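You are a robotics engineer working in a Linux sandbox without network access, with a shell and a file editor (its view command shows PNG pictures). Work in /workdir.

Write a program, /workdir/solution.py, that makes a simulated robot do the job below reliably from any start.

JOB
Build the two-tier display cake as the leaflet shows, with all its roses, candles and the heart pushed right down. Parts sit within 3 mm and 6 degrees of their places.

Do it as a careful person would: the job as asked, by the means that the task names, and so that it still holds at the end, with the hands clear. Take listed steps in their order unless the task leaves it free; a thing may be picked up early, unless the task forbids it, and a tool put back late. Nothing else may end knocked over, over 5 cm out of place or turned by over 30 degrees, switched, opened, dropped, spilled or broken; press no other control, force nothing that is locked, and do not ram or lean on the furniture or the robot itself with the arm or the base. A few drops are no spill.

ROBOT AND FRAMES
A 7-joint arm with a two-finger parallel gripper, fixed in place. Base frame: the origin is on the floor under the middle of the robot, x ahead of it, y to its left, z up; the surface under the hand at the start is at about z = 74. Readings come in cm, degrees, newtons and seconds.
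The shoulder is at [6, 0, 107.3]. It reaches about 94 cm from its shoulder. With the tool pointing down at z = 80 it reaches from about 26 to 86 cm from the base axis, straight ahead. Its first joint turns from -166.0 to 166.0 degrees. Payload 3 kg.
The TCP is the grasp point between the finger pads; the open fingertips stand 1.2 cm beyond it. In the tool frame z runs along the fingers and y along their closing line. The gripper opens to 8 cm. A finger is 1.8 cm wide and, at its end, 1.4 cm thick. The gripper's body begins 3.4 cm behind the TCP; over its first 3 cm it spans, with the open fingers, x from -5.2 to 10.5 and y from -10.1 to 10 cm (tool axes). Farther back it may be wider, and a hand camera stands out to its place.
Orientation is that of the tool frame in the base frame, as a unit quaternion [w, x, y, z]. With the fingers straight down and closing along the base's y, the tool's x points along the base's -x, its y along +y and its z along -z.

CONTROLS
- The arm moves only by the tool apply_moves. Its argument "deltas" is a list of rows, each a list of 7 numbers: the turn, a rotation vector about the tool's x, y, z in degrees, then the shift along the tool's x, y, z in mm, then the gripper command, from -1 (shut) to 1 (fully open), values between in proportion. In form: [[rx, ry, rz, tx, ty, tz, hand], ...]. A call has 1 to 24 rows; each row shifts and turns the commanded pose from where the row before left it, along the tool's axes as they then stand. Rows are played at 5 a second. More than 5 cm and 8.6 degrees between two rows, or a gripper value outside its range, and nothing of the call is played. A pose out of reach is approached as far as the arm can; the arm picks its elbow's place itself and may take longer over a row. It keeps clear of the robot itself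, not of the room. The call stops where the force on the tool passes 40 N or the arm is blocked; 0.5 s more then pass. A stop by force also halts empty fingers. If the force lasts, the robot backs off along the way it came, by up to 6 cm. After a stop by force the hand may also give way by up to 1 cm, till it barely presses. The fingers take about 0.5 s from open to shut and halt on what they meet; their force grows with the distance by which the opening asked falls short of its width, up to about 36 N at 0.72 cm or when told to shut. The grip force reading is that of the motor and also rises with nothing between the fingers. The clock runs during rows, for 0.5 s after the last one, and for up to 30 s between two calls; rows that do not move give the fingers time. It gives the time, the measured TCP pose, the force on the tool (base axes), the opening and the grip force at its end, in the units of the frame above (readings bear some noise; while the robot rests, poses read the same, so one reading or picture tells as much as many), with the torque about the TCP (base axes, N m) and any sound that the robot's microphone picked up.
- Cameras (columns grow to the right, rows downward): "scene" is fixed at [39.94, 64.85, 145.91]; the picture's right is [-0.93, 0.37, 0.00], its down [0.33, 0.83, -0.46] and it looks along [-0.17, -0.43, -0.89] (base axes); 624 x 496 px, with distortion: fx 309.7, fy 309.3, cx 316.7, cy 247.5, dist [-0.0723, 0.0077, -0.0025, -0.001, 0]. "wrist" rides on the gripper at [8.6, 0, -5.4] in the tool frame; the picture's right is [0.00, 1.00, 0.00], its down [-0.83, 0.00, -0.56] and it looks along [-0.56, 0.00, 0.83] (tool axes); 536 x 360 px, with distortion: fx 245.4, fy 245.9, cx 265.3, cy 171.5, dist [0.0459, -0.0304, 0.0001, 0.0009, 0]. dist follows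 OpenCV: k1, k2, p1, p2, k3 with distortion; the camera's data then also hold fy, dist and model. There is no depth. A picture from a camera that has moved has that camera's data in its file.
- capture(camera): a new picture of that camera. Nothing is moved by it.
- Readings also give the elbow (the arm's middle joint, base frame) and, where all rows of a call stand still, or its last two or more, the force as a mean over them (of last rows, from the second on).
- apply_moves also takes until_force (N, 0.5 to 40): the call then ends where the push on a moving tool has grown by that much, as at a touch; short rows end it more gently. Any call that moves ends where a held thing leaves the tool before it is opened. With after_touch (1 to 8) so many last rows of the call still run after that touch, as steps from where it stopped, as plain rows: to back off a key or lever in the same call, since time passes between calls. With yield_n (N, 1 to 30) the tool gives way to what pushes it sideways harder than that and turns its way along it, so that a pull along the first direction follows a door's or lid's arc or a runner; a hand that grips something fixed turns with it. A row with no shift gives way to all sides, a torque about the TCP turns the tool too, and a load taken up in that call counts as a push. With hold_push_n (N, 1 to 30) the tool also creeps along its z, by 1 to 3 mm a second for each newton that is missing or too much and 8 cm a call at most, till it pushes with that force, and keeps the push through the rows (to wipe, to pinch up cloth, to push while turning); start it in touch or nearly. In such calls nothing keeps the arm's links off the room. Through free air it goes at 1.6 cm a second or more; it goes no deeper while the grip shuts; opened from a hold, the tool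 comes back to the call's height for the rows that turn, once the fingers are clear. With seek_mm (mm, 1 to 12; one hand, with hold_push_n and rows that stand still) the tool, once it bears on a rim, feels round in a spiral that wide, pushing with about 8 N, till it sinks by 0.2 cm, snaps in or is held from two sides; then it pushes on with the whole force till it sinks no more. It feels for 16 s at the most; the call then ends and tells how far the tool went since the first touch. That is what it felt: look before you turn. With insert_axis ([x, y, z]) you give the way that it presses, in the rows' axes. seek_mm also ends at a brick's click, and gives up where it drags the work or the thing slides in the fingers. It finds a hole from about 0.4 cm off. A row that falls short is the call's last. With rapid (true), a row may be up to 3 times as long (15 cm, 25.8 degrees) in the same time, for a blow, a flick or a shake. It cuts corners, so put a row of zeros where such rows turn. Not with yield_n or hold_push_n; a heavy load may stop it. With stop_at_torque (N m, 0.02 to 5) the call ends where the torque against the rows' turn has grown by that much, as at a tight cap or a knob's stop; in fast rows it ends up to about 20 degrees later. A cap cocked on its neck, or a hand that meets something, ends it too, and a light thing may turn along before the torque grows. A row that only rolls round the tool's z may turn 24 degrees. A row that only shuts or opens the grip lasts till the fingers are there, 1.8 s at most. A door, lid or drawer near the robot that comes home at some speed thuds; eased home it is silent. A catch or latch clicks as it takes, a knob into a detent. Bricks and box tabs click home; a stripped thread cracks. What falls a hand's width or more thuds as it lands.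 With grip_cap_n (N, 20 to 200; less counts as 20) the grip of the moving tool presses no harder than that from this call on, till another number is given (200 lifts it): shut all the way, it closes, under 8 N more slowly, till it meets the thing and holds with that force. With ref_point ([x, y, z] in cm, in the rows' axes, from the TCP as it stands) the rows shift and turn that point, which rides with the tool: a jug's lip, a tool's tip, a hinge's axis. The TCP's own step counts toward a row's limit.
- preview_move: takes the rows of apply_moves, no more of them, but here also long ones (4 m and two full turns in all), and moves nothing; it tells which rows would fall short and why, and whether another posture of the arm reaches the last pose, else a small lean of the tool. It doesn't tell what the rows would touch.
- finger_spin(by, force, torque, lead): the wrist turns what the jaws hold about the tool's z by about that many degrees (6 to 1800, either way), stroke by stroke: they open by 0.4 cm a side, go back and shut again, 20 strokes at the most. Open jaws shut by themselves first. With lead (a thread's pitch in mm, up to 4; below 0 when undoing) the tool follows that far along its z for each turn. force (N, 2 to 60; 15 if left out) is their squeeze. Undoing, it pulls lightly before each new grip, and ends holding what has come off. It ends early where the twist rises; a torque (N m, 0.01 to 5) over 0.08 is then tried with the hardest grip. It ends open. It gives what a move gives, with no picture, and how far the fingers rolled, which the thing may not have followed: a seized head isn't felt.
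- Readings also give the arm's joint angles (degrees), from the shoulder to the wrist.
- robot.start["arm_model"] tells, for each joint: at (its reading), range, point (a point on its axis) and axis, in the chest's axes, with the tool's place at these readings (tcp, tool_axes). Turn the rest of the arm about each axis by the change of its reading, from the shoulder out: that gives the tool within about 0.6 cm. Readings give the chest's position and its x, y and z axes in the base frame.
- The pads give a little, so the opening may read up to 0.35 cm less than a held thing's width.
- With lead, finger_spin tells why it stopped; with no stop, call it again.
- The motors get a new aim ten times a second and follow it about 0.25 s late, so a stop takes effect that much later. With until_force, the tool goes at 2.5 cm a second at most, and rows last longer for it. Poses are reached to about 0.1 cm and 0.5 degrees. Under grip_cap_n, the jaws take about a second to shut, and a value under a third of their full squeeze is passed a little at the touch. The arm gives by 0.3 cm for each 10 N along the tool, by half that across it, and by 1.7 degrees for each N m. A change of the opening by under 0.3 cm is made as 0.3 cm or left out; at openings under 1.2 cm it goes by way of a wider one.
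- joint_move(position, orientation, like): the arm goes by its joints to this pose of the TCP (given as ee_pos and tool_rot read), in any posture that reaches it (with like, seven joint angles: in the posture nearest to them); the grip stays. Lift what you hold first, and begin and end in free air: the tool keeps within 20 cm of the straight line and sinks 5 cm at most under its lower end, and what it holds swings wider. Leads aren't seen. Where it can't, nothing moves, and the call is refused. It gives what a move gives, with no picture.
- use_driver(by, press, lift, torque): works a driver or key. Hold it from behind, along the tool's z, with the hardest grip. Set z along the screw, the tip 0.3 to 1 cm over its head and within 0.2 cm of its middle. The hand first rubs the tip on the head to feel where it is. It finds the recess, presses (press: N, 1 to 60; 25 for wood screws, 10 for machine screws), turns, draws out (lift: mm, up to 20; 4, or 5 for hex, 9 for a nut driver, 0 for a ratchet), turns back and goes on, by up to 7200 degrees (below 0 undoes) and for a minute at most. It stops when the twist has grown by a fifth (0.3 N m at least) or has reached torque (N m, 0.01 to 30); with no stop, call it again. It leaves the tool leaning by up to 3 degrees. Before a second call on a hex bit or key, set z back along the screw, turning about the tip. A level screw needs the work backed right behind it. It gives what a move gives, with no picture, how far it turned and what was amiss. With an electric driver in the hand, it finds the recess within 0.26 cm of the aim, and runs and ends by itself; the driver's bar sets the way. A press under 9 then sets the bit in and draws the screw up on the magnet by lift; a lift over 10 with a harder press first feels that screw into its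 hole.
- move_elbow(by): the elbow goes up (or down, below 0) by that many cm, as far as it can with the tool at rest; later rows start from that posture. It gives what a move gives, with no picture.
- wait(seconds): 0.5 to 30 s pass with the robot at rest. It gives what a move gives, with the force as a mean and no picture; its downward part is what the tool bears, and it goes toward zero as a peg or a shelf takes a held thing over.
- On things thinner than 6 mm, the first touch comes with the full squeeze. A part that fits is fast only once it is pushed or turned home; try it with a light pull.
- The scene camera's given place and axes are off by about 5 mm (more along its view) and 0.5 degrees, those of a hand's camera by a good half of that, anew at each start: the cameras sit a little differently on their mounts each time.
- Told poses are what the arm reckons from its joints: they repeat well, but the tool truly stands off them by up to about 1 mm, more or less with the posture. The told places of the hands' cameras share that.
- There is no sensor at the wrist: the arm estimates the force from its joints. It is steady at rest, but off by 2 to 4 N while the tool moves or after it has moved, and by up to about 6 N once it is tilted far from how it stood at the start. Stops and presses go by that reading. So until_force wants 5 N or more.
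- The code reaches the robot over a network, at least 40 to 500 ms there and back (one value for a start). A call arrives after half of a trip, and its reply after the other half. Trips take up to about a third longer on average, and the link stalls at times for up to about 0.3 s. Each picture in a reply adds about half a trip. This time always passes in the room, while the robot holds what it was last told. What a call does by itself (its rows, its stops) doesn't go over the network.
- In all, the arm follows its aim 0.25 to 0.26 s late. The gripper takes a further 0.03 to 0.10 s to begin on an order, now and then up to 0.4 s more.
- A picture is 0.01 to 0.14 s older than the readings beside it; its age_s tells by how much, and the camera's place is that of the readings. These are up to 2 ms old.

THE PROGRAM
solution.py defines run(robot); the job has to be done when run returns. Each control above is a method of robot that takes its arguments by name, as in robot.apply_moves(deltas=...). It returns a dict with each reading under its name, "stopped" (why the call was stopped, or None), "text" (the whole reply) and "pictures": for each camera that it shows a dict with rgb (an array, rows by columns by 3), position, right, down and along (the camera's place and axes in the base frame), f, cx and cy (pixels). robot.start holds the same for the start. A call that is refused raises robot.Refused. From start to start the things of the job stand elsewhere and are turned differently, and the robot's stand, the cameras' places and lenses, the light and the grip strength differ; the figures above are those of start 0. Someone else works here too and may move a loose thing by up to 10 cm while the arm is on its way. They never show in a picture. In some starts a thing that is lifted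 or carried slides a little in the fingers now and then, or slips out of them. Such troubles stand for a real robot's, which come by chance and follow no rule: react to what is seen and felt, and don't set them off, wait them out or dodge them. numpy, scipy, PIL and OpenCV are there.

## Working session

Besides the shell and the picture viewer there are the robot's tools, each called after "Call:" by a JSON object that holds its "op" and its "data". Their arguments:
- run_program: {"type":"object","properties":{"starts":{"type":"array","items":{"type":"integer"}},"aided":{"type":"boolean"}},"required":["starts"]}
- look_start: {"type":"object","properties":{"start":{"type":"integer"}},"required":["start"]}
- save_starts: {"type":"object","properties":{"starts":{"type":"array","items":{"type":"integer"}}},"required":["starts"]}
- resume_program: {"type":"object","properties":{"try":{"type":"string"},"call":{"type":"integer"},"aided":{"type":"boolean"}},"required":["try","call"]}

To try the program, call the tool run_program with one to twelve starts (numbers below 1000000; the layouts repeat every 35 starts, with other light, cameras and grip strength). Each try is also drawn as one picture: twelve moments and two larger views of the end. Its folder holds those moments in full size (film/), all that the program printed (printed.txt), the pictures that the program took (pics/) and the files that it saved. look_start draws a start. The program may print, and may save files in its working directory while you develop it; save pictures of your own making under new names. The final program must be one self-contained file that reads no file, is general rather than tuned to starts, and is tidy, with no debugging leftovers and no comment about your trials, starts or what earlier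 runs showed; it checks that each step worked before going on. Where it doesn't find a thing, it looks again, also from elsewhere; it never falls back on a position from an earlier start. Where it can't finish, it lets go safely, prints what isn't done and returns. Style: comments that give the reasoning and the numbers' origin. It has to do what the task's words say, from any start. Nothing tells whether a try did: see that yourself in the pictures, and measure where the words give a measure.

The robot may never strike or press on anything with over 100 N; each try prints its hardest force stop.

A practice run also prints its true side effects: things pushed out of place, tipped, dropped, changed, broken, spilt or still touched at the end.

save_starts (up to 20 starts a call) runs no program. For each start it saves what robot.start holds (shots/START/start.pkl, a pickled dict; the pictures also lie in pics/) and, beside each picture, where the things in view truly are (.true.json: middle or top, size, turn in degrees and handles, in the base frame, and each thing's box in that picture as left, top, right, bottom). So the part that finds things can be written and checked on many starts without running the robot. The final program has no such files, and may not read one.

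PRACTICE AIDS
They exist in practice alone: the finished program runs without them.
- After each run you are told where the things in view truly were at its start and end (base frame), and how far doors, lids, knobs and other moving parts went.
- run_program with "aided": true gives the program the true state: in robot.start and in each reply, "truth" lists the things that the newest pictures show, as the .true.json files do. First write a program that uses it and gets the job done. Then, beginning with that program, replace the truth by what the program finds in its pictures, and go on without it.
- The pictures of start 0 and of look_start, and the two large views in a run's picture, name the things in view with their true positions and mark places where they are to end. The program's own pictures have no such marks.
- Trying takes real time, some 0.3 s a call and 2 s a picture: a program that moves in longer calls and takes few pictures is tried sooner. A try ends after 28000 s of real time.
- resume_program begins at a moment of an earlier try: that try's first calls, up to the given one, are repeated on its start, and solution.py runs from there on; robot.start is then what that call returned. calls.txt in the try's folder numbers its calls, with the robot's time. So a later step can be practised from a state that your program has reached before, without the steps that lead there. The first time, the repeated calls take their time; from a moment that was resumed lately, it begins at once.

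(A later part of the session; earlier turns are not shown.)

View /workdir/tmp/m_scene_9.png

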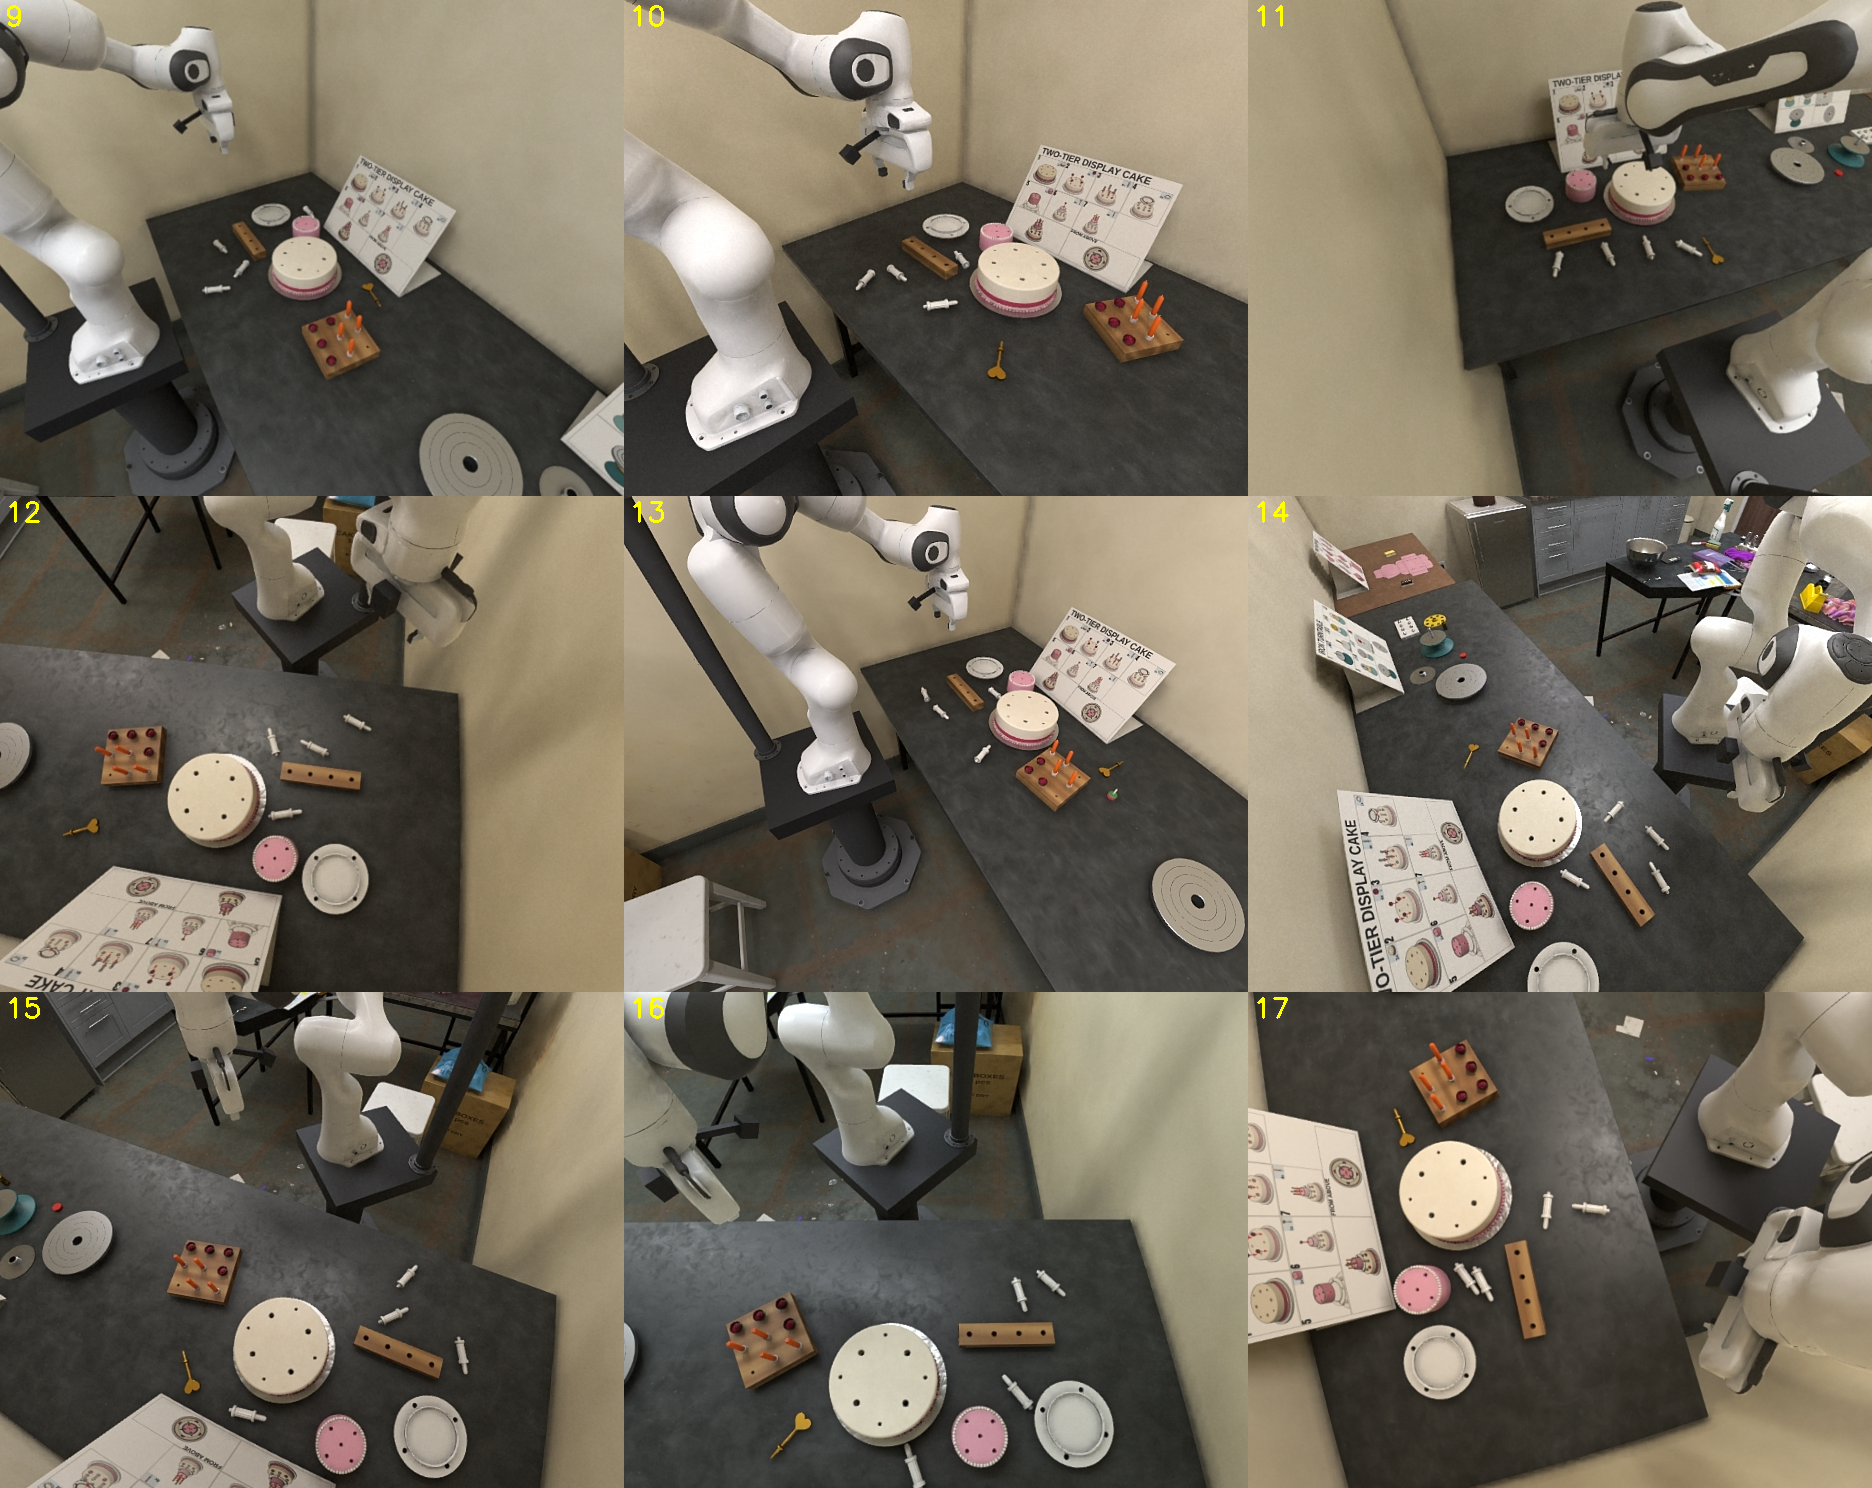

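```bash
cd /workdir; python3 - <<'E'
import pickle,json,numpy as np
for s in range(35):
    T={}
    for c in ['scene','wrist']:
        for t in json.load(open(f'shots/{s}/pics/000_{c}.true.json'))['things']:
            T[(t['name'],tuple(t['centre']))]=t
    for k,t in T.items():
        t.pop('box',0)
        if k[0] in('sugar rose','cake candle') and t['tilt']!=0: print(s,t)
        if k[0] in('cake pillar',) and t['tilt']!=90: print(s,t)
        if k[0] in('heart topper',) and t['tilt']!=93: print(s,t)
        if k[0] in('top tier','separator plate') and t['tilt']!=0: print(s,t)
        if 'block' in k[0] and s<10: print(s,t)
E
```

```text
3 {'name': 'sugar rose', 'centre': [88.4, 21.9, 74.9], 'size': [2.6, 2.6, 4.2], 'yaw': 163.0, 'tilt': 67, 'foot_top_z': [72.6, 77.1]}
4 {'name': 'decoration block', 'centre': [51.9, -31.9, 75.5], 'size': [15.0, 15.0, 3.0], 'yaw': -70.0, 'tilt': 0, 'foot_top_z': [74.0, 77.0]}
5 {'name': 'decoration block', 'centre': [61.8, -31.2, 75.5], 'size': [15.0, 15.0, 3.0], 'yaw': -93.0, 'tilt': 0, 'foot_top_z': [74.0, 77.0]}
8 {'name': 'pillar block', 'centre': [26.9, 57.3, 75.5], 'size': [20.0, 4.5, 3.0], 'yaw': -45.0, 'tilt': 0, 'foot_top_z': [74.0, 77.0]}
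9 {'name': 'pillar block', 'centre': [49.6, 21.5, 75.5], 'size': [20.0, 4.5, 3.0], 'yaw': -90.0, 'tilt': 0, 'foot_top_z': [74.0, 77.0]}
13 {'name': 'sugar rose', 'centre': [68.2, -48.0, 76.1], 'size': [2.6, 2.6, 4.2], 'yaw': -177.0, 'tilt': 180, 'foot_top_z': [74.0, 78.2]}
23 {'name': 'cake pillar', 'centre': [78.8, 8.6, 75.4], 'size': [2.2, 2.2, 8.3], 'yaw': 115.0, 'tilt': 95, 'foot_top_z': [73.9, 76.8]}
```

View /workdir/tmp/m_scene_18.png

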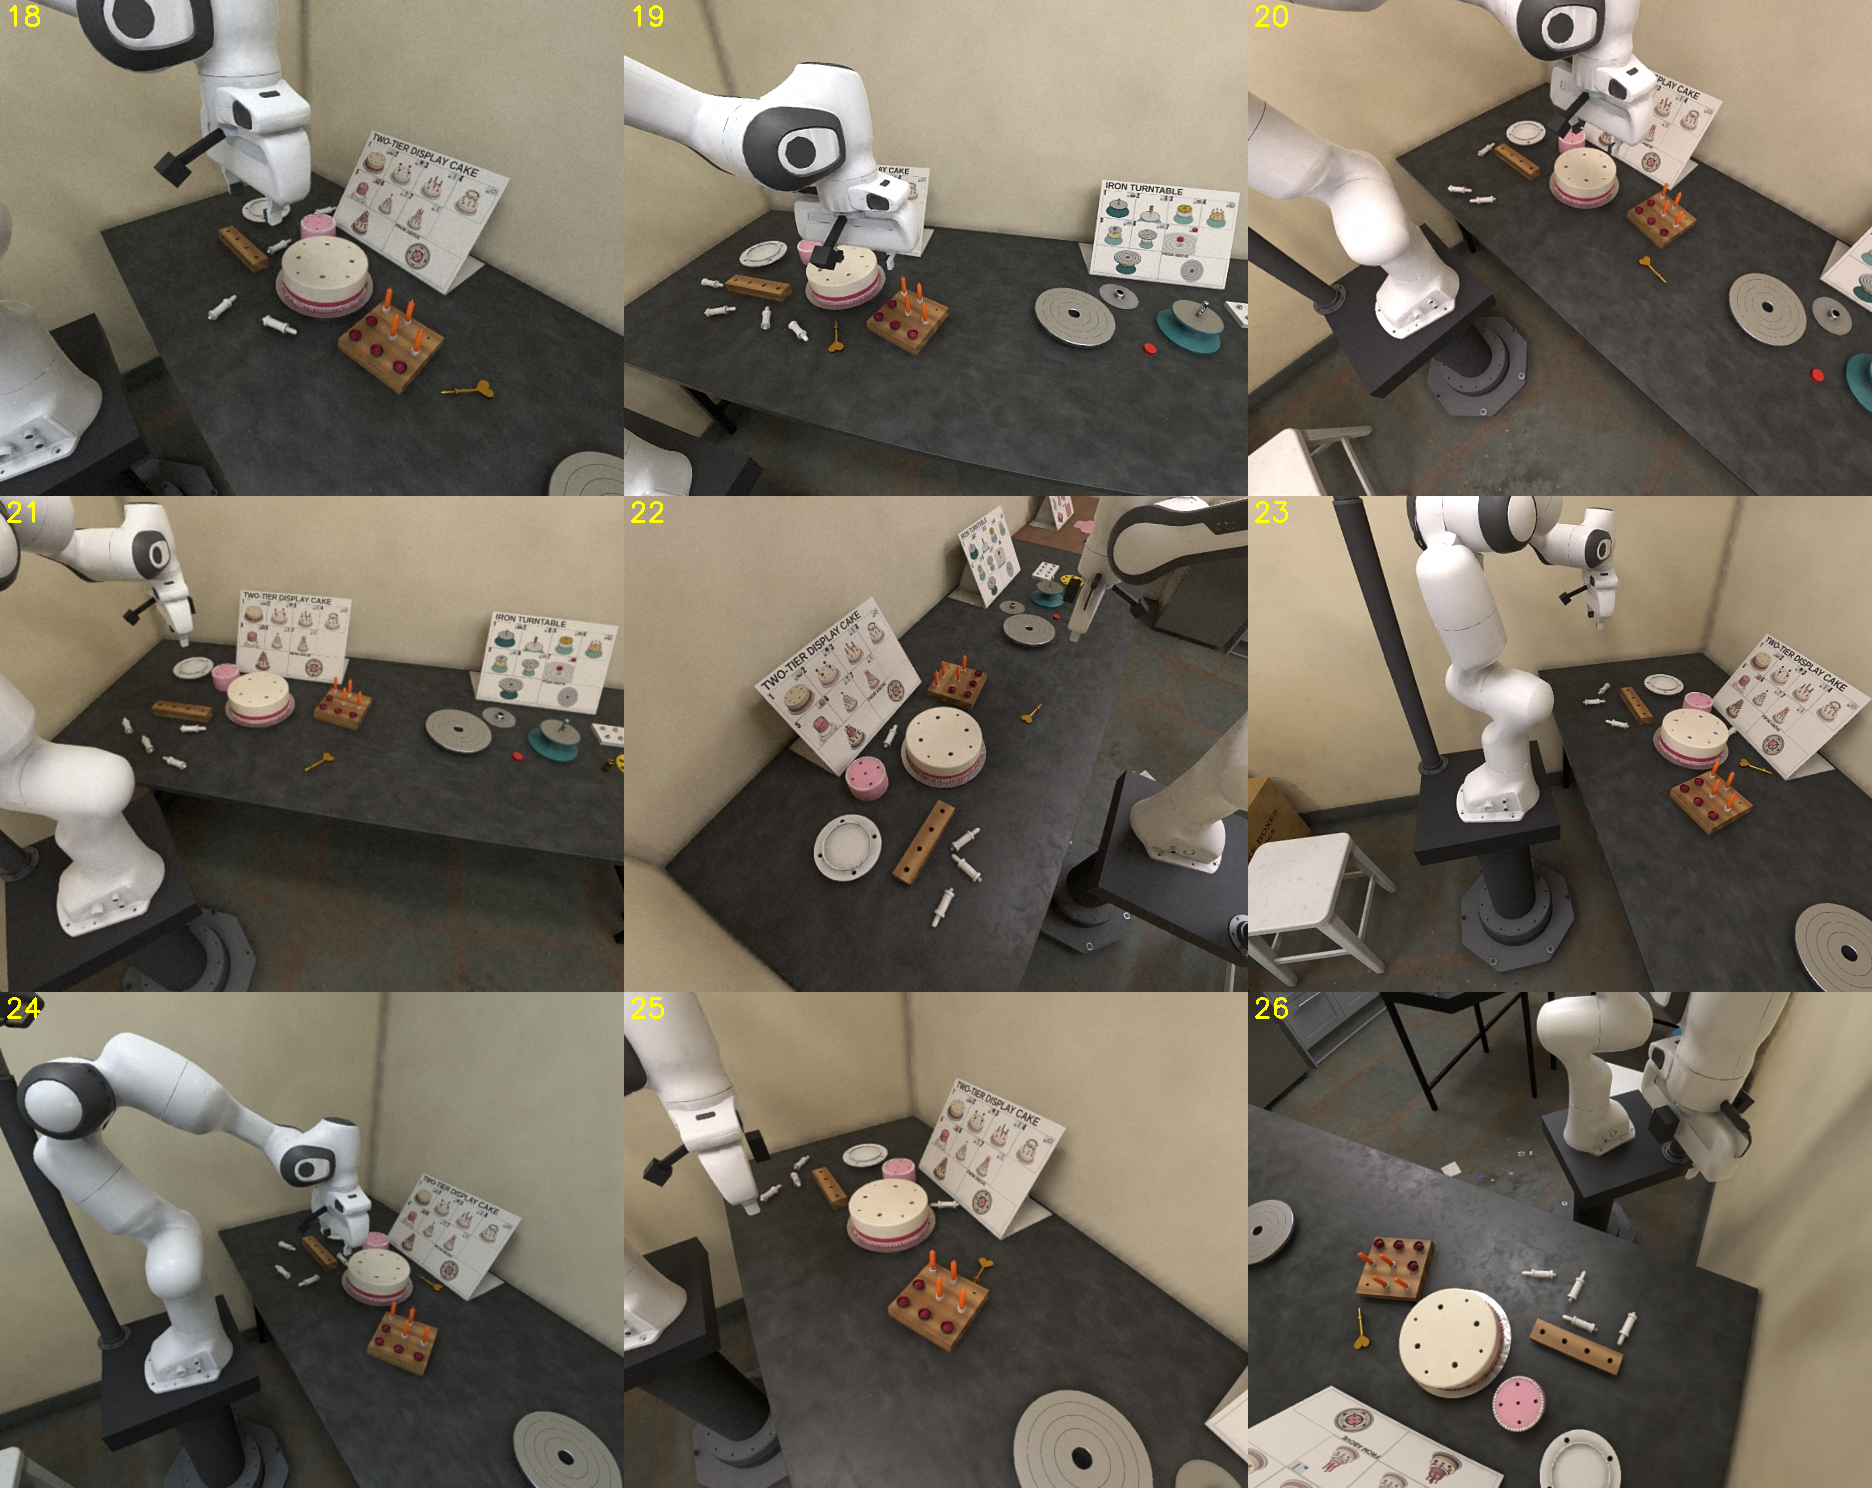

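View /workdir/tmp/m_scene_27.png

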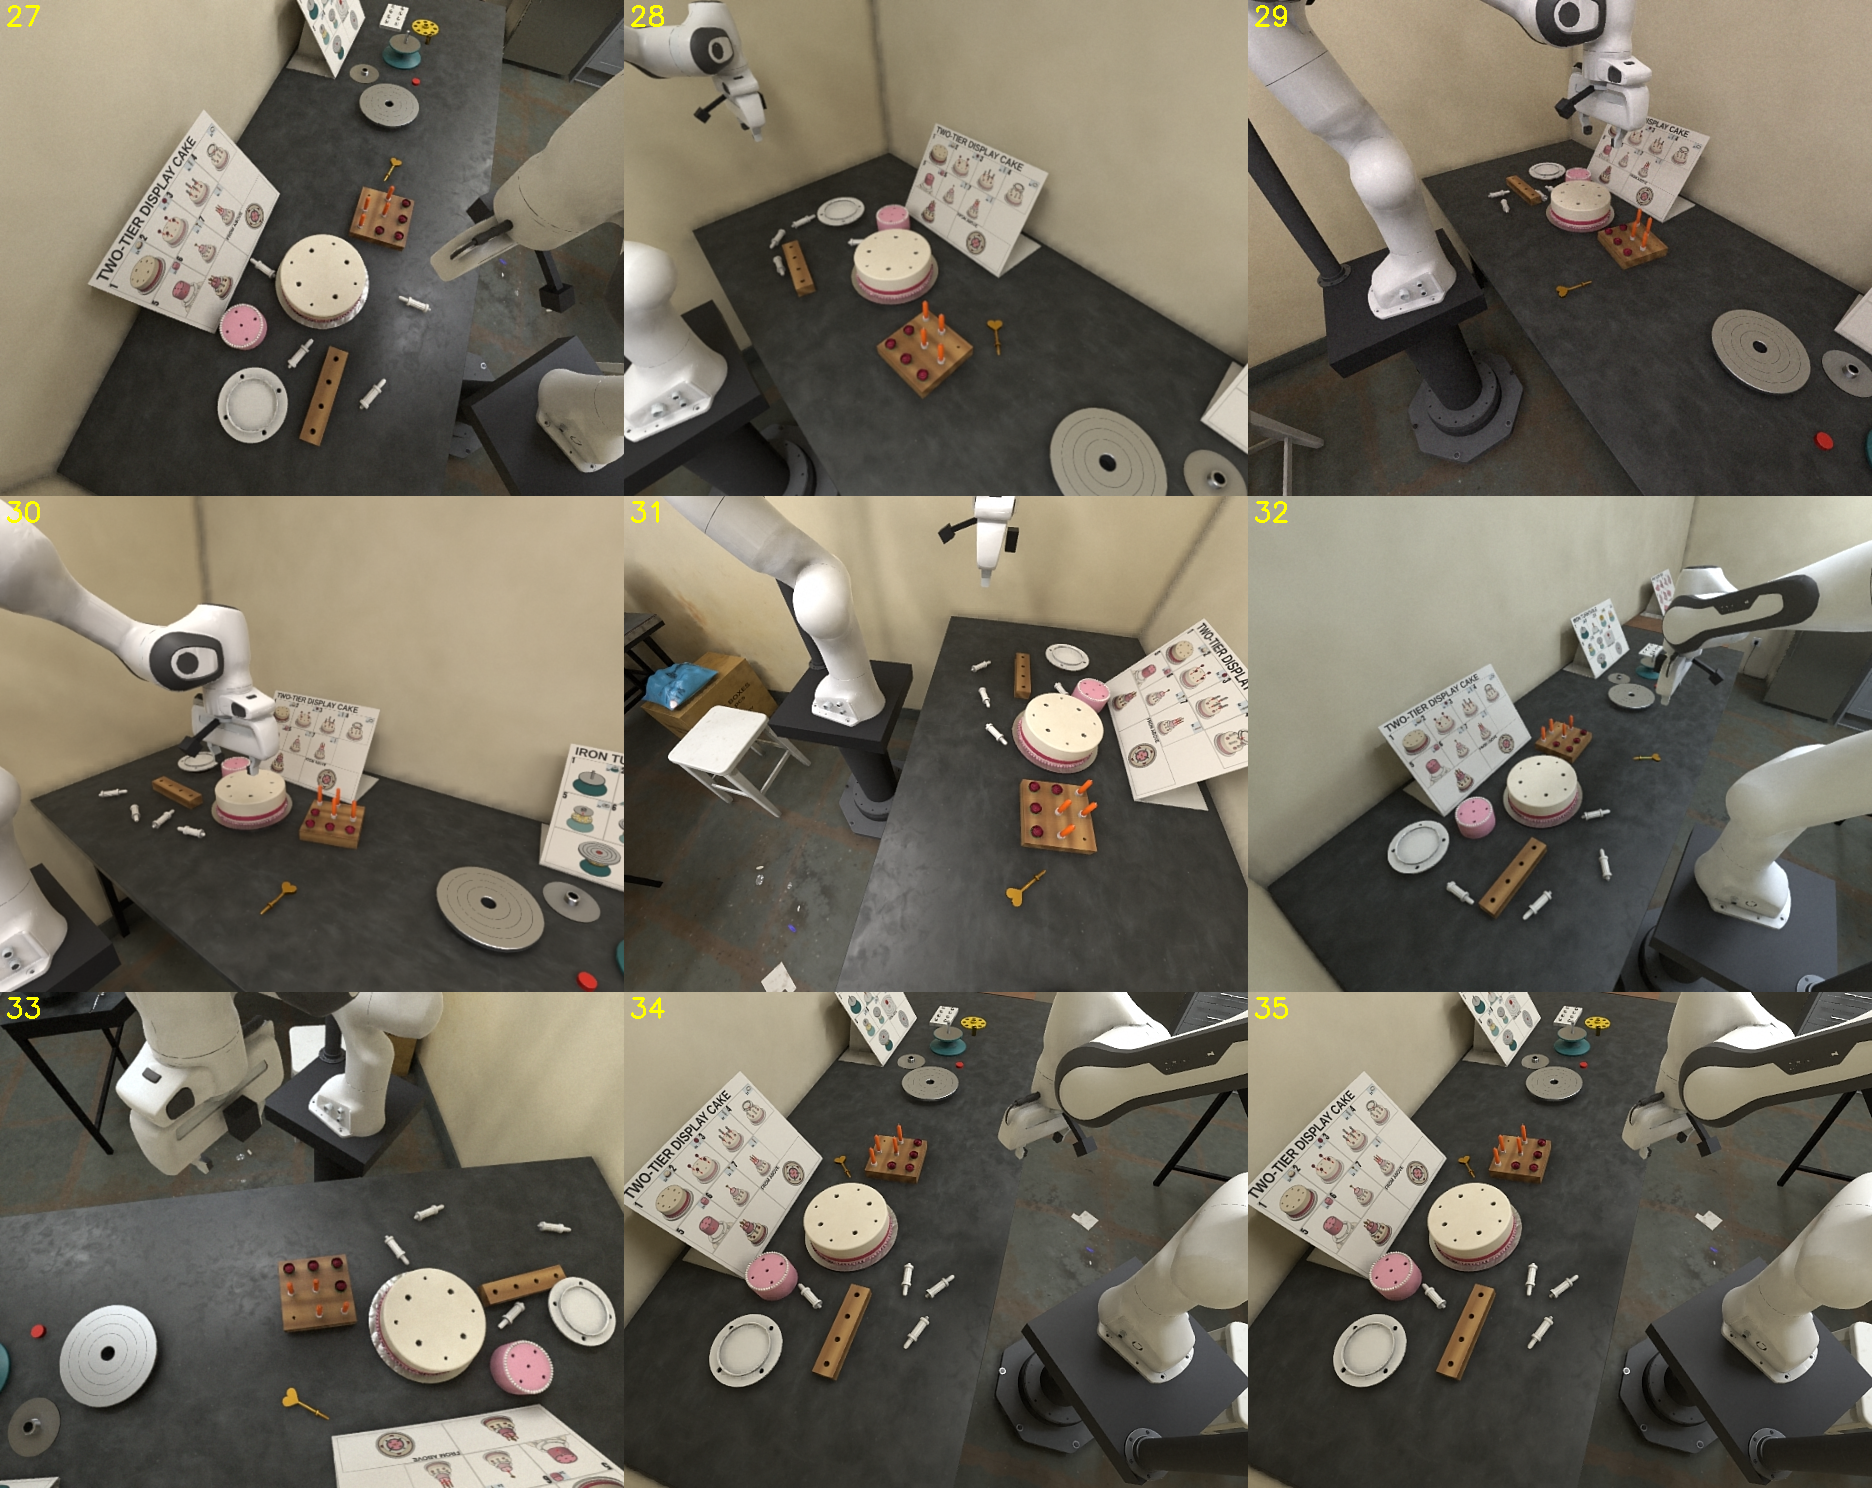

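```bash
cd /workdir; mkdir -p dev; cat > dev/base0.py <<'E'
import numpy as np, cv2, pickle, time
from scipy.spatial.transform import Rotation as Rot
def unit(v): v=np.asarray(v,float); return v/np.linalg.norm(v)
def q2R(q): return Rot.from_quat([q[1],q[2],q[3],q[0]]).as_matrix()
def R2q(R): x,y,z,w=Rot.from_matrix(R).as_quat(); return [w,x,y,z]
def frame(z,x):
    z=unit(z); x=unit(np.asarray(x,float)-z*np.dot(x,z)); return np.c_[x,np.cross(z,x),z]
def rays(pic,uv):
    K=np.array([[pic['f'],0,pic['cx']],[0,pic['fy'],pic['cy']],[0,0,1.]])
    n=cv2.undistortPoints(np.asarray(uv,float).reshape(-1,1,2),K,np.array(pic['dist'],float)).reshape(-1,2)
    return n[:,:1]*np.array(pic['right'])+n[:,1:]*np.array(pic['down'])+np.array(pic['along'])
def onz(pic,uv,z):
    d=rays(pic,uv);o=np.array(pic['position']);return o+d*((z-o[2])/d[:,2:])
CAMP=np.array([8.6,0,-5.4]); CAMR=np.c_[[0,1,0],[-0.8275,0,-0.5613],[-0.5613,0,0.8275]]
def campose(eye,at,down):
    al=unit(np.array(at,float)-eye); dn=unit(np.array(down,float)-al*np.dot(down,al)); C=np.c_[np.cross(dn,al),dn,al]
    R=C@CAMR.T; return np.array(eye)-R@CAMP,R
class Arm:
    def __init__(s,robot): s.r=robot; s.last=robot.start; s.g=1.0; s.pics=[]
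    @property
    def p(s): return np.array(s.last['ee_pos'])
    @property
    def R(s): return q2R(s.last['tool_rot'])
    def rows(s,p,R,step=4.0,g=None,p0=None,R0=None):
        p0=s.p if p0 is None else p0; R0=s.R if R0 is None else R0
        if g is not None: s.g=g
        rv=Rot.from_matrix(R0.T@R).as_rotvec()
        n=int(max(1,np.ceil(np.linalg.norm(p-p0)/step),np.ceil(np.degrees(np.linalg.norm(rv))/8)))
        rows=[]
        for i in range(n):
            Ri=R0@Rot.from_rotvec(rv*i/n).as_matrix()
            rows.append([*np.degrees(rv/n),*(Ri.T@(p-p0)/n*10),s.g])
        return [[float(x) for x in r] for r in rows]
    def go(s,p,R=None,step=4.0,g=None,**k):
        R=s.R if R is None else R
        rows=s.rows(np.array(p,float),R,step,g)
        for i in range(0,len(rows),24):
            s.last=s.r.apply_moves(deltas=rows[i:i+24],**k)
        return s.last
    def snap(s,name,cam='wrist'):
        r=s.r.capture(camera=cam); pic=r['pictures'][cam]; s.pics.append((name,pic,{k:v for k,v in s.last.items() if k!='pictures'})); return pic
E
python3 - <<'E'
import sys; sys.path.insert(0,'/workdir/dev')
from base0 import *
d=pickle.load(open('/workdir/shots/1/start.pkl','rb'))
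p=d['pictures']['scene']
print(onz(p,[(336,245),(233,193),(359,215)],74))
E
cat dev/base0.py > solution.py; cat >> solution.py <<'E'
def run(robot):
    a=Arm(robot)
    print(robot.start.get('truth'))
    def view(name,eye,at,down):
        p,R=campose(np.array(eye,float),at,down)
        r=a.go(p,R); print(name,p.round(1),r['text'],list(r['pictures'])); a.snap(name)
    L=np.array([90,-8,88.])
    view('leaf',[66,-7,101],L,[0,0,-1])
    view('leaf1',[77,2,101],L+[3,10,6],[0,0,-1])
    view('leaf2',[77,-16,101],L+[3,-9,6],[0,0,-1])
    view('leaf3',[74,-16,95],L+[-2,-9,-5],[0,0,-1])
    view('leaf4',[74,2,95],L+[-2,10,-5],[0,0,-1])
    view('cake',[52,-8,104],[63.6,-8,82],[0,0,-1])
    view('plate',[60,22,100],[70.5,27.6,78],[0,0,-1])
    view('tier',[64,9,100],[74,9,78],[0,0,-1])
    view('block',[52,-30,100],[64,-34,78],[0,0,-1])
    a.go([40,-30,100],frame([0,0,-1],[-1,0,0]))
    view('heart',[37,-31,89],[44.8,-31,74.6],[0,0,-1])
    a.go([40,-6,100],frame([0,0,-1],[-1,0,0]))
    view('pillar',[34,-5.8,88],[42,-5.8,75],[0,0,-1])
    pickle.dump(a.pics,open('pics.pkl','wb'))
E
```

```text
[[ 85.32109179 -28.24077177  74.        ]
 [ 86.70822307  16.550714    74.        ]
 [101.71376005 -26.91930911  74.        ]]
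```

Call:
{"op": "run_program", "data": {"starts": [1], "aided": true}}

```text
start 1: the program ran to its end; ended at 32 s after 24 calls; force stops 1, the hardest at 40 N; side effects: dc cake is still touched; picture: runs/004_start1/film.png
truly, at the start (base frame, cm): cake pillar middle [42.0, -5.8, 75.1], turned -10.0 degrees; sugar rose middle [62.0, -27.4, 76.7], turned -117.0 degrees; cake pillar middle [43.9, 9.5, 75.1], turned -160.0 degrees; sugar rose middle [59.6, -32.0, 76.7], turned -117.0 degrees; cake pillar middle [80.8, -1.5, 75.1], turned 40.0 degrees; sugar rose middle [57.3, -36.7, 76.7], turned -117.0 degrees; cake pillar middle [79.0, -12.3, 75.1], turned -149.0 degrees; sugar rose middle [66.6, -29.7, 76.7], turned -117.0 degrees; separator plate middle [70.5, 27.6, 77.6], turned -57.0 degrees; top tier middle [74.2, 9.0, 76.7], turned -90.0 degrees; heart topper middle [44.8, -30.9, 74.6], turned -135.0 degrees; cake candle middle [64.3, -34.3, 78.9], turned -117.0 degrees; cake candle middle [62.0, -39.0, 78.9], turned -117.0 degrees; cake candle middle [71.3, -32.0, 78.9], turned -117.0 degrees; cake candle middle [68.9, -36.7, 78.9], turned -117.0 degrees; display cake middle [63.6, -8.0, 78.1], turned -90.0 degrees
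truly, at the end (base frame, cm): cake pillar middle [42.0, -5.8, 75.1], turned -10.0 degrees; sugar rose middle [62.0, -27.4, 76.7], turned -117.0 degrees; cake pillar middle [43.9, 9.5, 75.1], turned -160.0 degrees; sugar rose middle [59.6, -32.0, 76.7], turned -117.0 degrees; sugar rose middle [57.3, -36.7, 76.7], turned -117.0 degrees; cake pillar middle [79.0, -12.3, 75.1], turned -149.0 degrees; sugar rose middle [66.6, -29.7, 76.7], turned -117.0 degrees; separator plate middle [70.5, 27.6, 77.6], turned -57.0 degrees; top tier middle [74.2, 9.0, 76.7], turned -90.0 degrees; heart topper middle [44.8, -30.9, 74.6], turned -135.0 degrees; cake candle middle [64.3, -34.3, 78.9], turned -117.0 degrees; cake candle middle [62.0, -39.0, 78.9], turned -117.0 degrees; cake candle middle [71.3, -32.0, 78.9], turned -117.0 degrees; cake candle middle [68.9, -36.7, 78.9], turned -117.0 degrees; leaflet middle [93.5, -8.0, 87.3], turned -90.0 degrees; display cake middle [63.6, -8.0, 78.1], turned -90.0 degrees
025, 0.747, -0.029, 0.663]
wrist_force: [-2.5, -1.5, 1.1]
wrist_torque: [-0.04, -0.06, 0.06]
gripper_width: 8.01
grip_force: 0.1
joint angles: [53.6, 98.5, -74.7, 105.8, -166.0, 49.8, 79.8]
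elbow: [30.79, 20.21, 100.49]
out of reach, approached as far as the arm can: row 1 (row 1: joint 2, 5 at its end (1 is at the shoulder); short by 3.6 cm and 3.0 degrees)
joints allow a turn about the tool's z of: [0.0, 0.0]
chest position: [-0.01, 0.01, 107.31]
chest axes: [[1.0, 0.0, 0.0001], [0.0, 1.0, 0.0], [-0.0001, 0.0, 1.0]]
stops so far: 1, the hardest at 40 N []
block [ 53.  -30.3  89.9] clock: 24.5
ee_pos: [78.43, -15.68, 86.62]
tool_rot: [0.025, 0.747, -0.029, 0.663]
wrist_force: [-2.7, -1.4, 1.3]
wrist_torque: [-0.04, -0.04, 0.05]
gripper_width: 8.01
grip_force: 0.0
joint angles: [53.6, 98.5, -74.7, 105.8, -166.0, 49.8, 79.8]
elbow: [30.79, 20.21, 100.49]
out of reach, approached as far as the arm can: row 1 (row 1: joint 2, 5 at its end (1 is at the shoulder); short by 3.7 cm and 3.0 degrees)
joints allow a turn about the tool's z of: [0.0, 0.0]
chest position: [-0.01, 0.01, 107.31]
chest axes: [[1.0, 0.0, 0.0001], [0.0, 1.0, 0.0], [-0.0001, 0.0, 1.0]]
stops so far: 1, the hardest at 40 N []
heart [ 37.8 -31.   78.9] clock: 27.8
ee_pos: [78.43, -15.68, 86.62]
tool_rot: [0.025, 0.747, -0.029, 0.663]
wrist_force: [-2.6, -1.3, 1.3]
wrist_torque: [-0.05, -0.04, 0.03]
gripper_width: 8.01
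grip_force: 0.2
joint angles: [53.6, 98.5, -74.7, 105.8, -166.0, 49.8, 79.8]
elbow: [30.79, 20.21, 100.49]
out of reach, approached as far as the arm can: row 1 (row 1: joint 2, 5 at its end (1 is at the shoulder); short by 3.7 cm and 2.0 degrees)
joints allow a turn about the tool's z of: [0.0, 0.0]
chest position: [-0.01, 0.01, 107.31]
chest axes: [[1.0, 0.0, 0.0001], [0.0, 1.0, 0.0], [-0.0001, 0.0, 1.0]]
stops so far: 1, the hardest at 40 N []
pillar [35.4 -5.8 77.9] clock: 31.1
ee_pos: [78.43, -15.68, 86.62]
tool_rot: [0.025, 0.747, -0.029, 0.663]
wrist_force: [-2.7, -1.4, 1.3]
wrist_torque: [-0.05, -0.04, 0.06]
gripper_width: 8.01
grip_force: 0.1
joint angles: [53.6, 98.5, -74.7, 105.8, -166.0, 49.8, 79.8]
elbow: [30.79, 20.21, 100.49]
out of reach, approached as far as the arm can: row 1 (row 1: joint 2, 5 at its end (1 is at the shoulder); short by 3.8 cm and 1.0 degrees)
joints allow a turn about the tool's z of: [0.0, 0.0]
chest position: [-0.01, 0.01, 107.31]
chest axes: [[1.0, 0.0, 0.0001], [0.0, 1.0, 0.0], [-0.0001, 0.0, 1.0]]
stops so far: 1, the hardest at 40 N []
```

```bash
cd /workdir; ls runs/004_start1 runs/004_start1/pics; cat runs/004_start1/calls.txt | cut -c1-200 | head -12; grep -E "joint angles|ee_pos|stopp" runs/004_start1/printed.txt | head -14; python3 - <<'E'
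import pickle,cv2,numpy as np,glob
f=glob.glob('/workdir/runs/004_start1/**/pics.pkl',recursive=True)[0]
P=pickle.load(open(f,'rb'))
ims=[cv2.resize(p['rgb'][:,:,::-1],None,fx=1.7,fy=1.7,interpolation=cv2.INTER_CUBIC) for n,p,_ in P[:4]]
cv2.imwrite('/workdir/tmp/a.png',np.vstack([np.hstack(ims[:2]),np.hstack(ims[2:4])]))
E
```

```text
runs/004_start1:
calls.txt
film
film.png
pics
pics.pkl
printed.txt
solution.py

runs/004_start1/pics:
000_scene.json
000_scene.png
000_wrist.json
000_wrist.png
003_wrist.json
003_wrist.png
005_wrist.json
005_wrist.png
008_wrist.json
008_wrist.png
010_wrist.json
010_wrist.png
012_wrist.json
012_wrist.png
015_wrist.json
015_wrist.png
017_wrist.json
017_wrist.png
019_wrist.json
019_wrist.png
022_wrist.json
022_wrist.png
025_wrist.json
025_wrist.png
029_wrist.json
029_wrist.png
1 6.4 s apply_moves
2 6.8 s capture
3 9.6 s apply_moves
4 10.0 s capture
5 12.1 s apply_moves
6 12.5 s capture
7 14.3 s apply_moves
8 14.7 s capture
9 16.4 s apply_moves
10 16.9 s capture
11 18.4 s apply_moves
12 18.9 s capture
ee_pos: [72.18, -7.4, 93.01]
joint angles: [58.2, 59.1, -62.1, 127.2, -164.0, 67.1, 43.2]
ee_pos: [83.93, 2.13, 93.52]
joint angles: [51.3, 65.3, -56.2, 100.6, -154.7, 55.8, 33.8]
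ee_pos: [83.88, -16.48, 93.54]
joint angles: [39.3, 76.5, -64.0, 97.4, -159.8, 60.4, 50.6]
ee_pos: [78.75, -16.27, 86.53]
joint angles: [52.2, 97.9, -74.4, 104.9, -166.0, 50.5, 79.1]
ee_pos: [78.44, -15.68, 86.62]
joint angles: [53.6, 98.5, -74.7, 105.8, -166.0, 49.8, 79.9]
stopped in row 2: the force on the tool passed its limit at 40 N (the readings are from after the stop); the commanded pose is now the measured one []
ee_pos: [78.43, -15.68, 86.62]
joint angles: [53.6, 98.5, -74.7, 105.8, -166.0, 49.8, 79.8]
ee_pos: [78.43, -15.68, 86.62]
```

View /workdir/tmp/a.png

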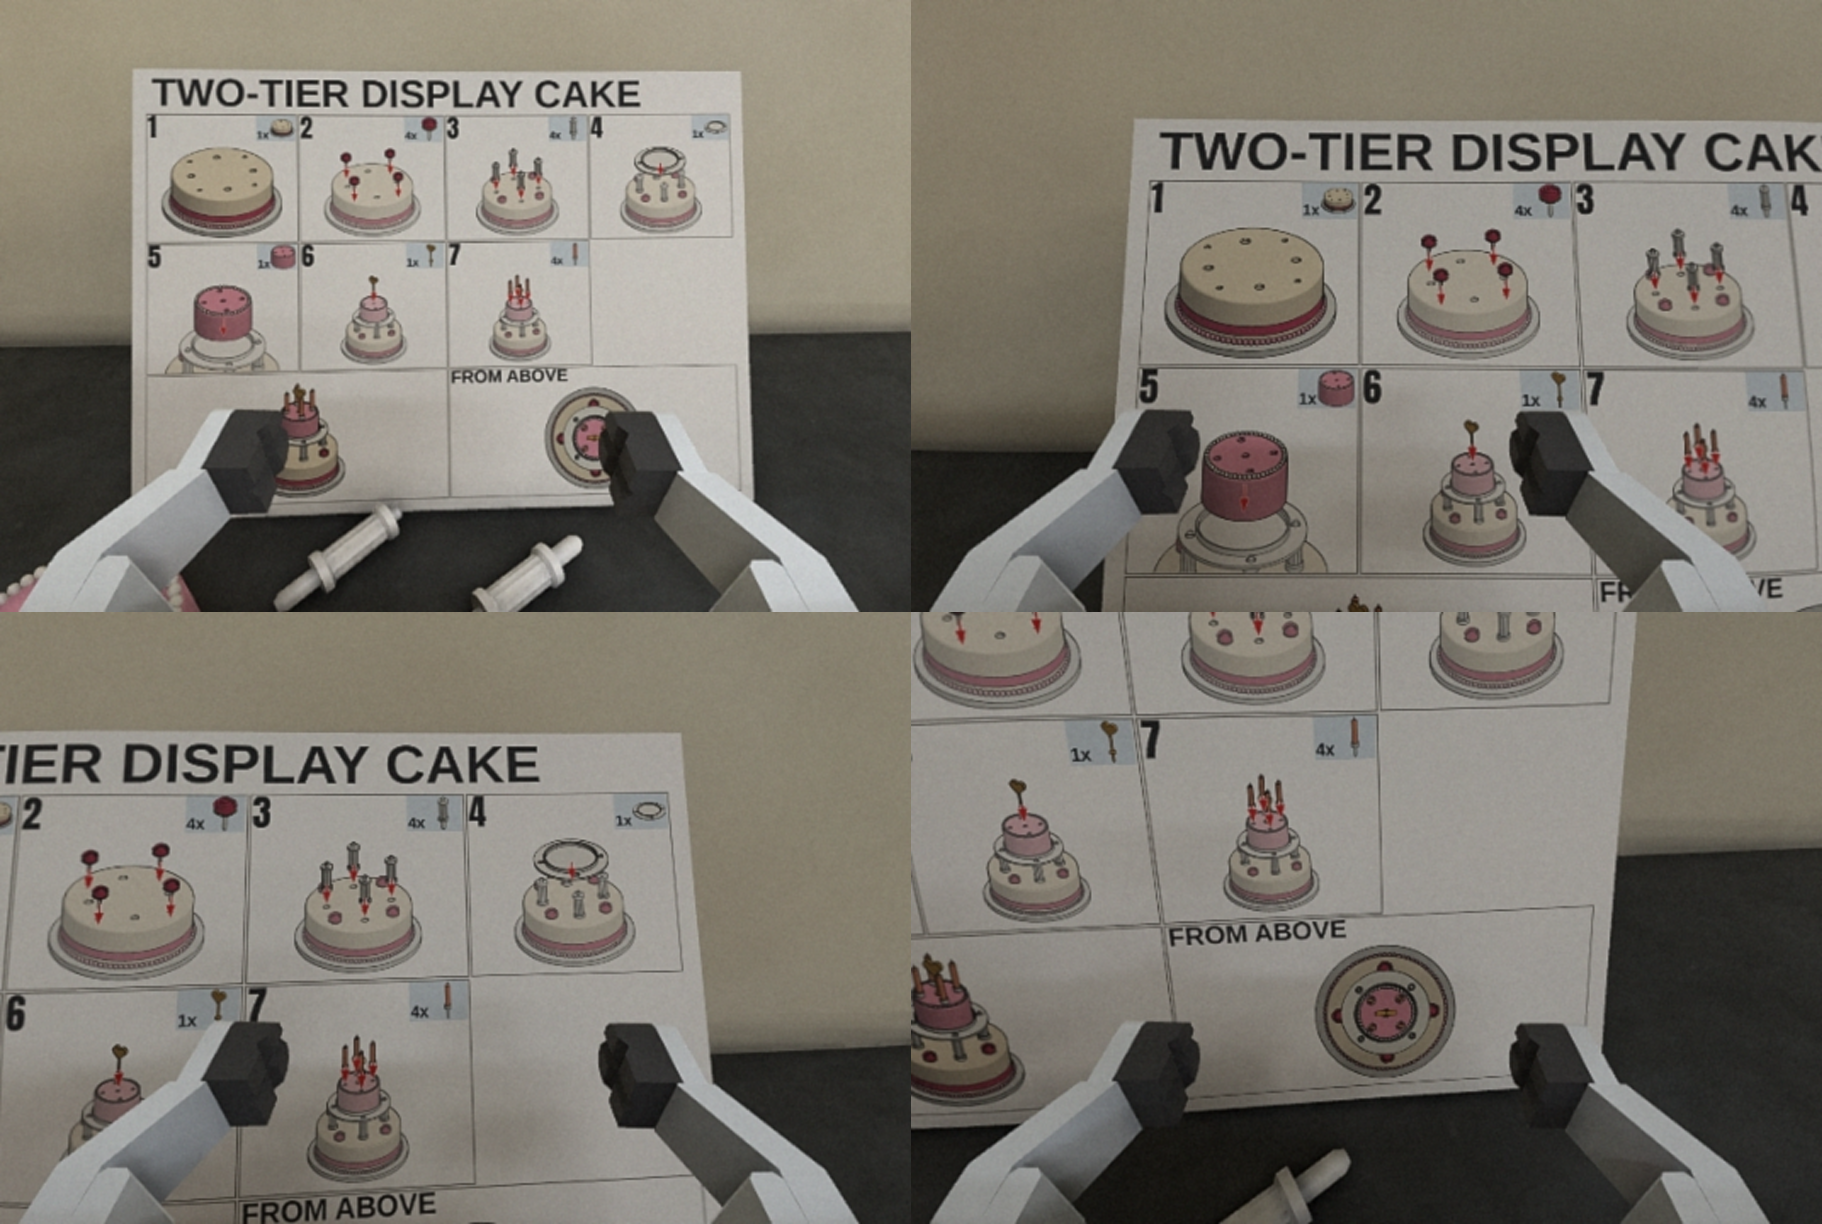

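```bash
cd /workdir; python3 - <<'E'
import pickle,cv2,numpy as np,glob
P=pickle.load(open('/workdir/runs/004_start1/pics.pkl','rb'))
def crop(i,x0,y0,w,h): 
    im=P[i][1]['rgb'][y0:y0+h,x0:x0+w,::-1]; im=np.clip(im*1.5,0,255).astype(np.uint8)
    return cv2.resize(im,(500,500),interpolation=cv2.INTER_CUBIC)
cv2.imwrite('/workdir/tmp/a.png',np.hstack([crop(3,230,186,100,100),crop(1,400,105,110,110),crop(0,160,230,170,130)]))
E
```

```text
(no output)
```

View /workdir/tmp/a.png

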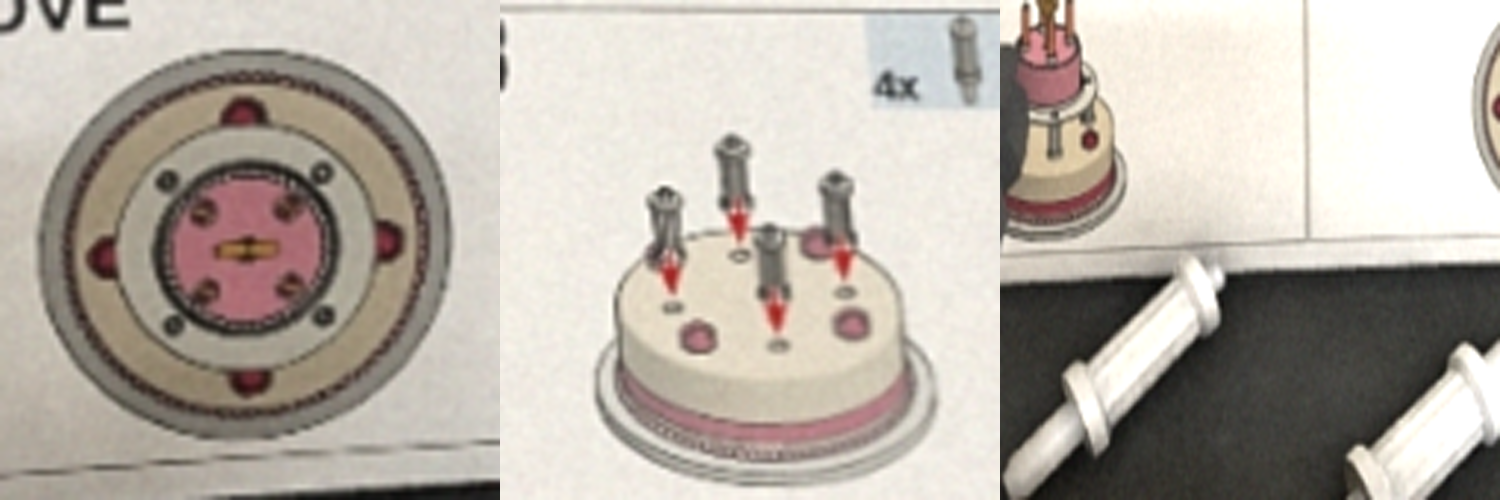

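```bash
cd /workdir; cat > tmp/kin0.py <<'E'
import sys; sys.path.insert(0,'/workdir/dev')
from base0 import *
np.set_printoptions(precision=3,suppress=True,linewidth=150)
for s in [0,1,5,33]:
    d=pickle.load(open(f'/workdir/shots/{s}/start.pkl','rb')); m=d['arm_model']
    P=np.array(m['point']);A=np.array(m['axis']);at=np.array(m['at']);tcp=np.array(m['tcp']);T=np.array(m['tool_axes']).T
    P=P.copy();A=A.copy()
    for j in range(7):
        R=Rot.from_rotvec(unit(A[j])*np.radians(-at[j])).as_matrix()
        for k in range(j+1,7): P[k]=P[j]+R@(P[k]-P[j]);A[k]=R@A[k]
        tcp=P[j]+R@(tcp-P[j]);T=R@T
    print(s,d['chest position'],m['range']);
    if s<2: print(np.c_[P,A],tcp,T)
E
python3 tmp/kin0.py
cat dev/base0.py > solution.py; cat >> solution.py <<'E'
def run(robot):
    a=Arm(robot)
    D=frame([0,0,-1],[-1,0,0])
    def view(name,eye,at,down=[0,0,-1],via=None):
        p,R=campose(np.array(eye,float),at,down)
        if via: a.go([p[0],p[1],via],R)
        r=a.go(p,R); print(name,p.round(1),r['ee_pos'],r['joint angles'],r['stopped']); a.snap(name)
        if via: a.go([p[0],p[1],via],R)
    view('cake',[58,-8,104],[63.6,-8,82],[1,0,0],via=100)
    view('cake2',[50,-8,100],[63.6,-8,82],[1,0,0],via=100)
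    view('tier',[70,9,95],[74.2,9,79.5],[1,0,0],via=100)
    view('tier2',[62,12,91],[74.2,9,77],[0,0,-1],via=100)
    view('plate',[66,27.6,95],[70.5,27.6,78],[1,0,0],via=100)
    view('plate2',[55,27.6,90],[70.5,27.6,77],[0,0,-1],via=100)
    view('bar',[44,20,93],[52,18,77],[0,0,-1],via=100)
    view('pillar',[37,9.5,88],[43.9,9.5,75],[1,0,0],via=100)
    view('pillar2',[37,-5.8,88],[42,-5.8,75],[1,0,0],via=100)
    view('heart',[40,-31,88],[44.8,-31,74.6],[1,0,0],via=100)
    view('block',[58,-34,100],[64,-34,78],[1,0,0],via=100)
    view('block2',[48,-30,91],[64,-34,79],[0,0,-1],via=100)
    a.go(a.p,g=-1); a.go(a.p); a.snap('shut')
    a.go([45,-35,95],frame([0,0,-1],[0.7,-0.7,0]),g=1); a.snap('s1','scene')
    a.go([35,-45,110],frame([1,0,-1],[0,-1,0]),g=1); a.snap('s2','scene')
    pickle.dump(a.pics,open('pics.pkl','wb'))
E
sed -i "s/view('\([a-z0-9]*\)',\(\[[^]]*\]\),\(\[[^]]*\]\),\[1,0,0\]/view('\1',\2,\3,[-1,0,-0.01]/" solution.py; grep -n "view('cake" solution.py
```

```text
0 [-0.02, 0.0, 107.31] [[-164.0, 164.0], [-99.0, 99.0], [-164.0, 164.0], [6.0, 174.0], [-164.0, 164.0], [-33.0, 179.0], [-209.0, 119.0]]
[[ 6.     0.     0.     0.     0.     1.   ]
 [ 6.     0.     0.    -0.     1.     0.   ]
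 [ 5.998  0.004 31.602  0.     0.     1.   ]
 [14.254  0.004 31.597 -0.     1.     0.   ]
 [ 6.004  0.003 69.994 -0.    -0.     1.   ]
 [ 6.004  0.003 69.994 -0.     1.     0.   ]
 [-2.79  -0.003 80.688 -0.    -0.     1.   ]] [-2.798 -0.001 90.688] [[ 1. -0. -0.]
 [ 0.  1. -0.]
 [ 0.  0.  1.]]
1 [-0.0, 0.01, 107.31] [[-164.0, 164.0], [-99.0, 99.0], [-164.0, 164.0], [6.0, 174.0], [-164.0, 164.0], [-33.0, 179.0], [-209.0, 119.0]]
[[ 6.     0.     0.     0.     0.     1.   ]
 [ 6.     0.     0.    -0.     1.     0.   ]
 [ 6.008  0.002 31.599  0.     0.     1.   ]
 [14.252 -0.004 31.599 -0.     1.    -0.   ]
 [ 6.     0.005 69.995  0.     0.     1.   ]
 [ 6.     0.005 69.995 -0.     1.    -0.   ]
 [-2.802  0.002 80.699  0.     0.     1.   ]] [-2.801  0.006 90.699] [[ 1. -0.  0.]
 [ 0.  1.  0.]
 [-0. -0.  1.]]
5 [-0.01, 0.01, 107.3] [[-164.0, 164.0], [-99.0, 99.0], [-164.0, 164.0], [6.0, 174.0], [-164.0, 164.0], [-33.0, 179.0], [-209.0, 119.0]]
33 [-0.0, 0.02, 107.29] [[-164.0, 164.0], [-99.0, 99.0], [-164.0, 164.0], [6.0, 174.0], [-164.0, 164.0], [-33.0, 179.0], [-209.0, 119.0]]
50:    view('cake',[58,-8,104],[63.6,-8,82],[-1,0,-0.01],via=100)
51:    view('cake2',[50,-8,100],[63.6,-8,82],[-1,0,-0.01],via=100)
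```

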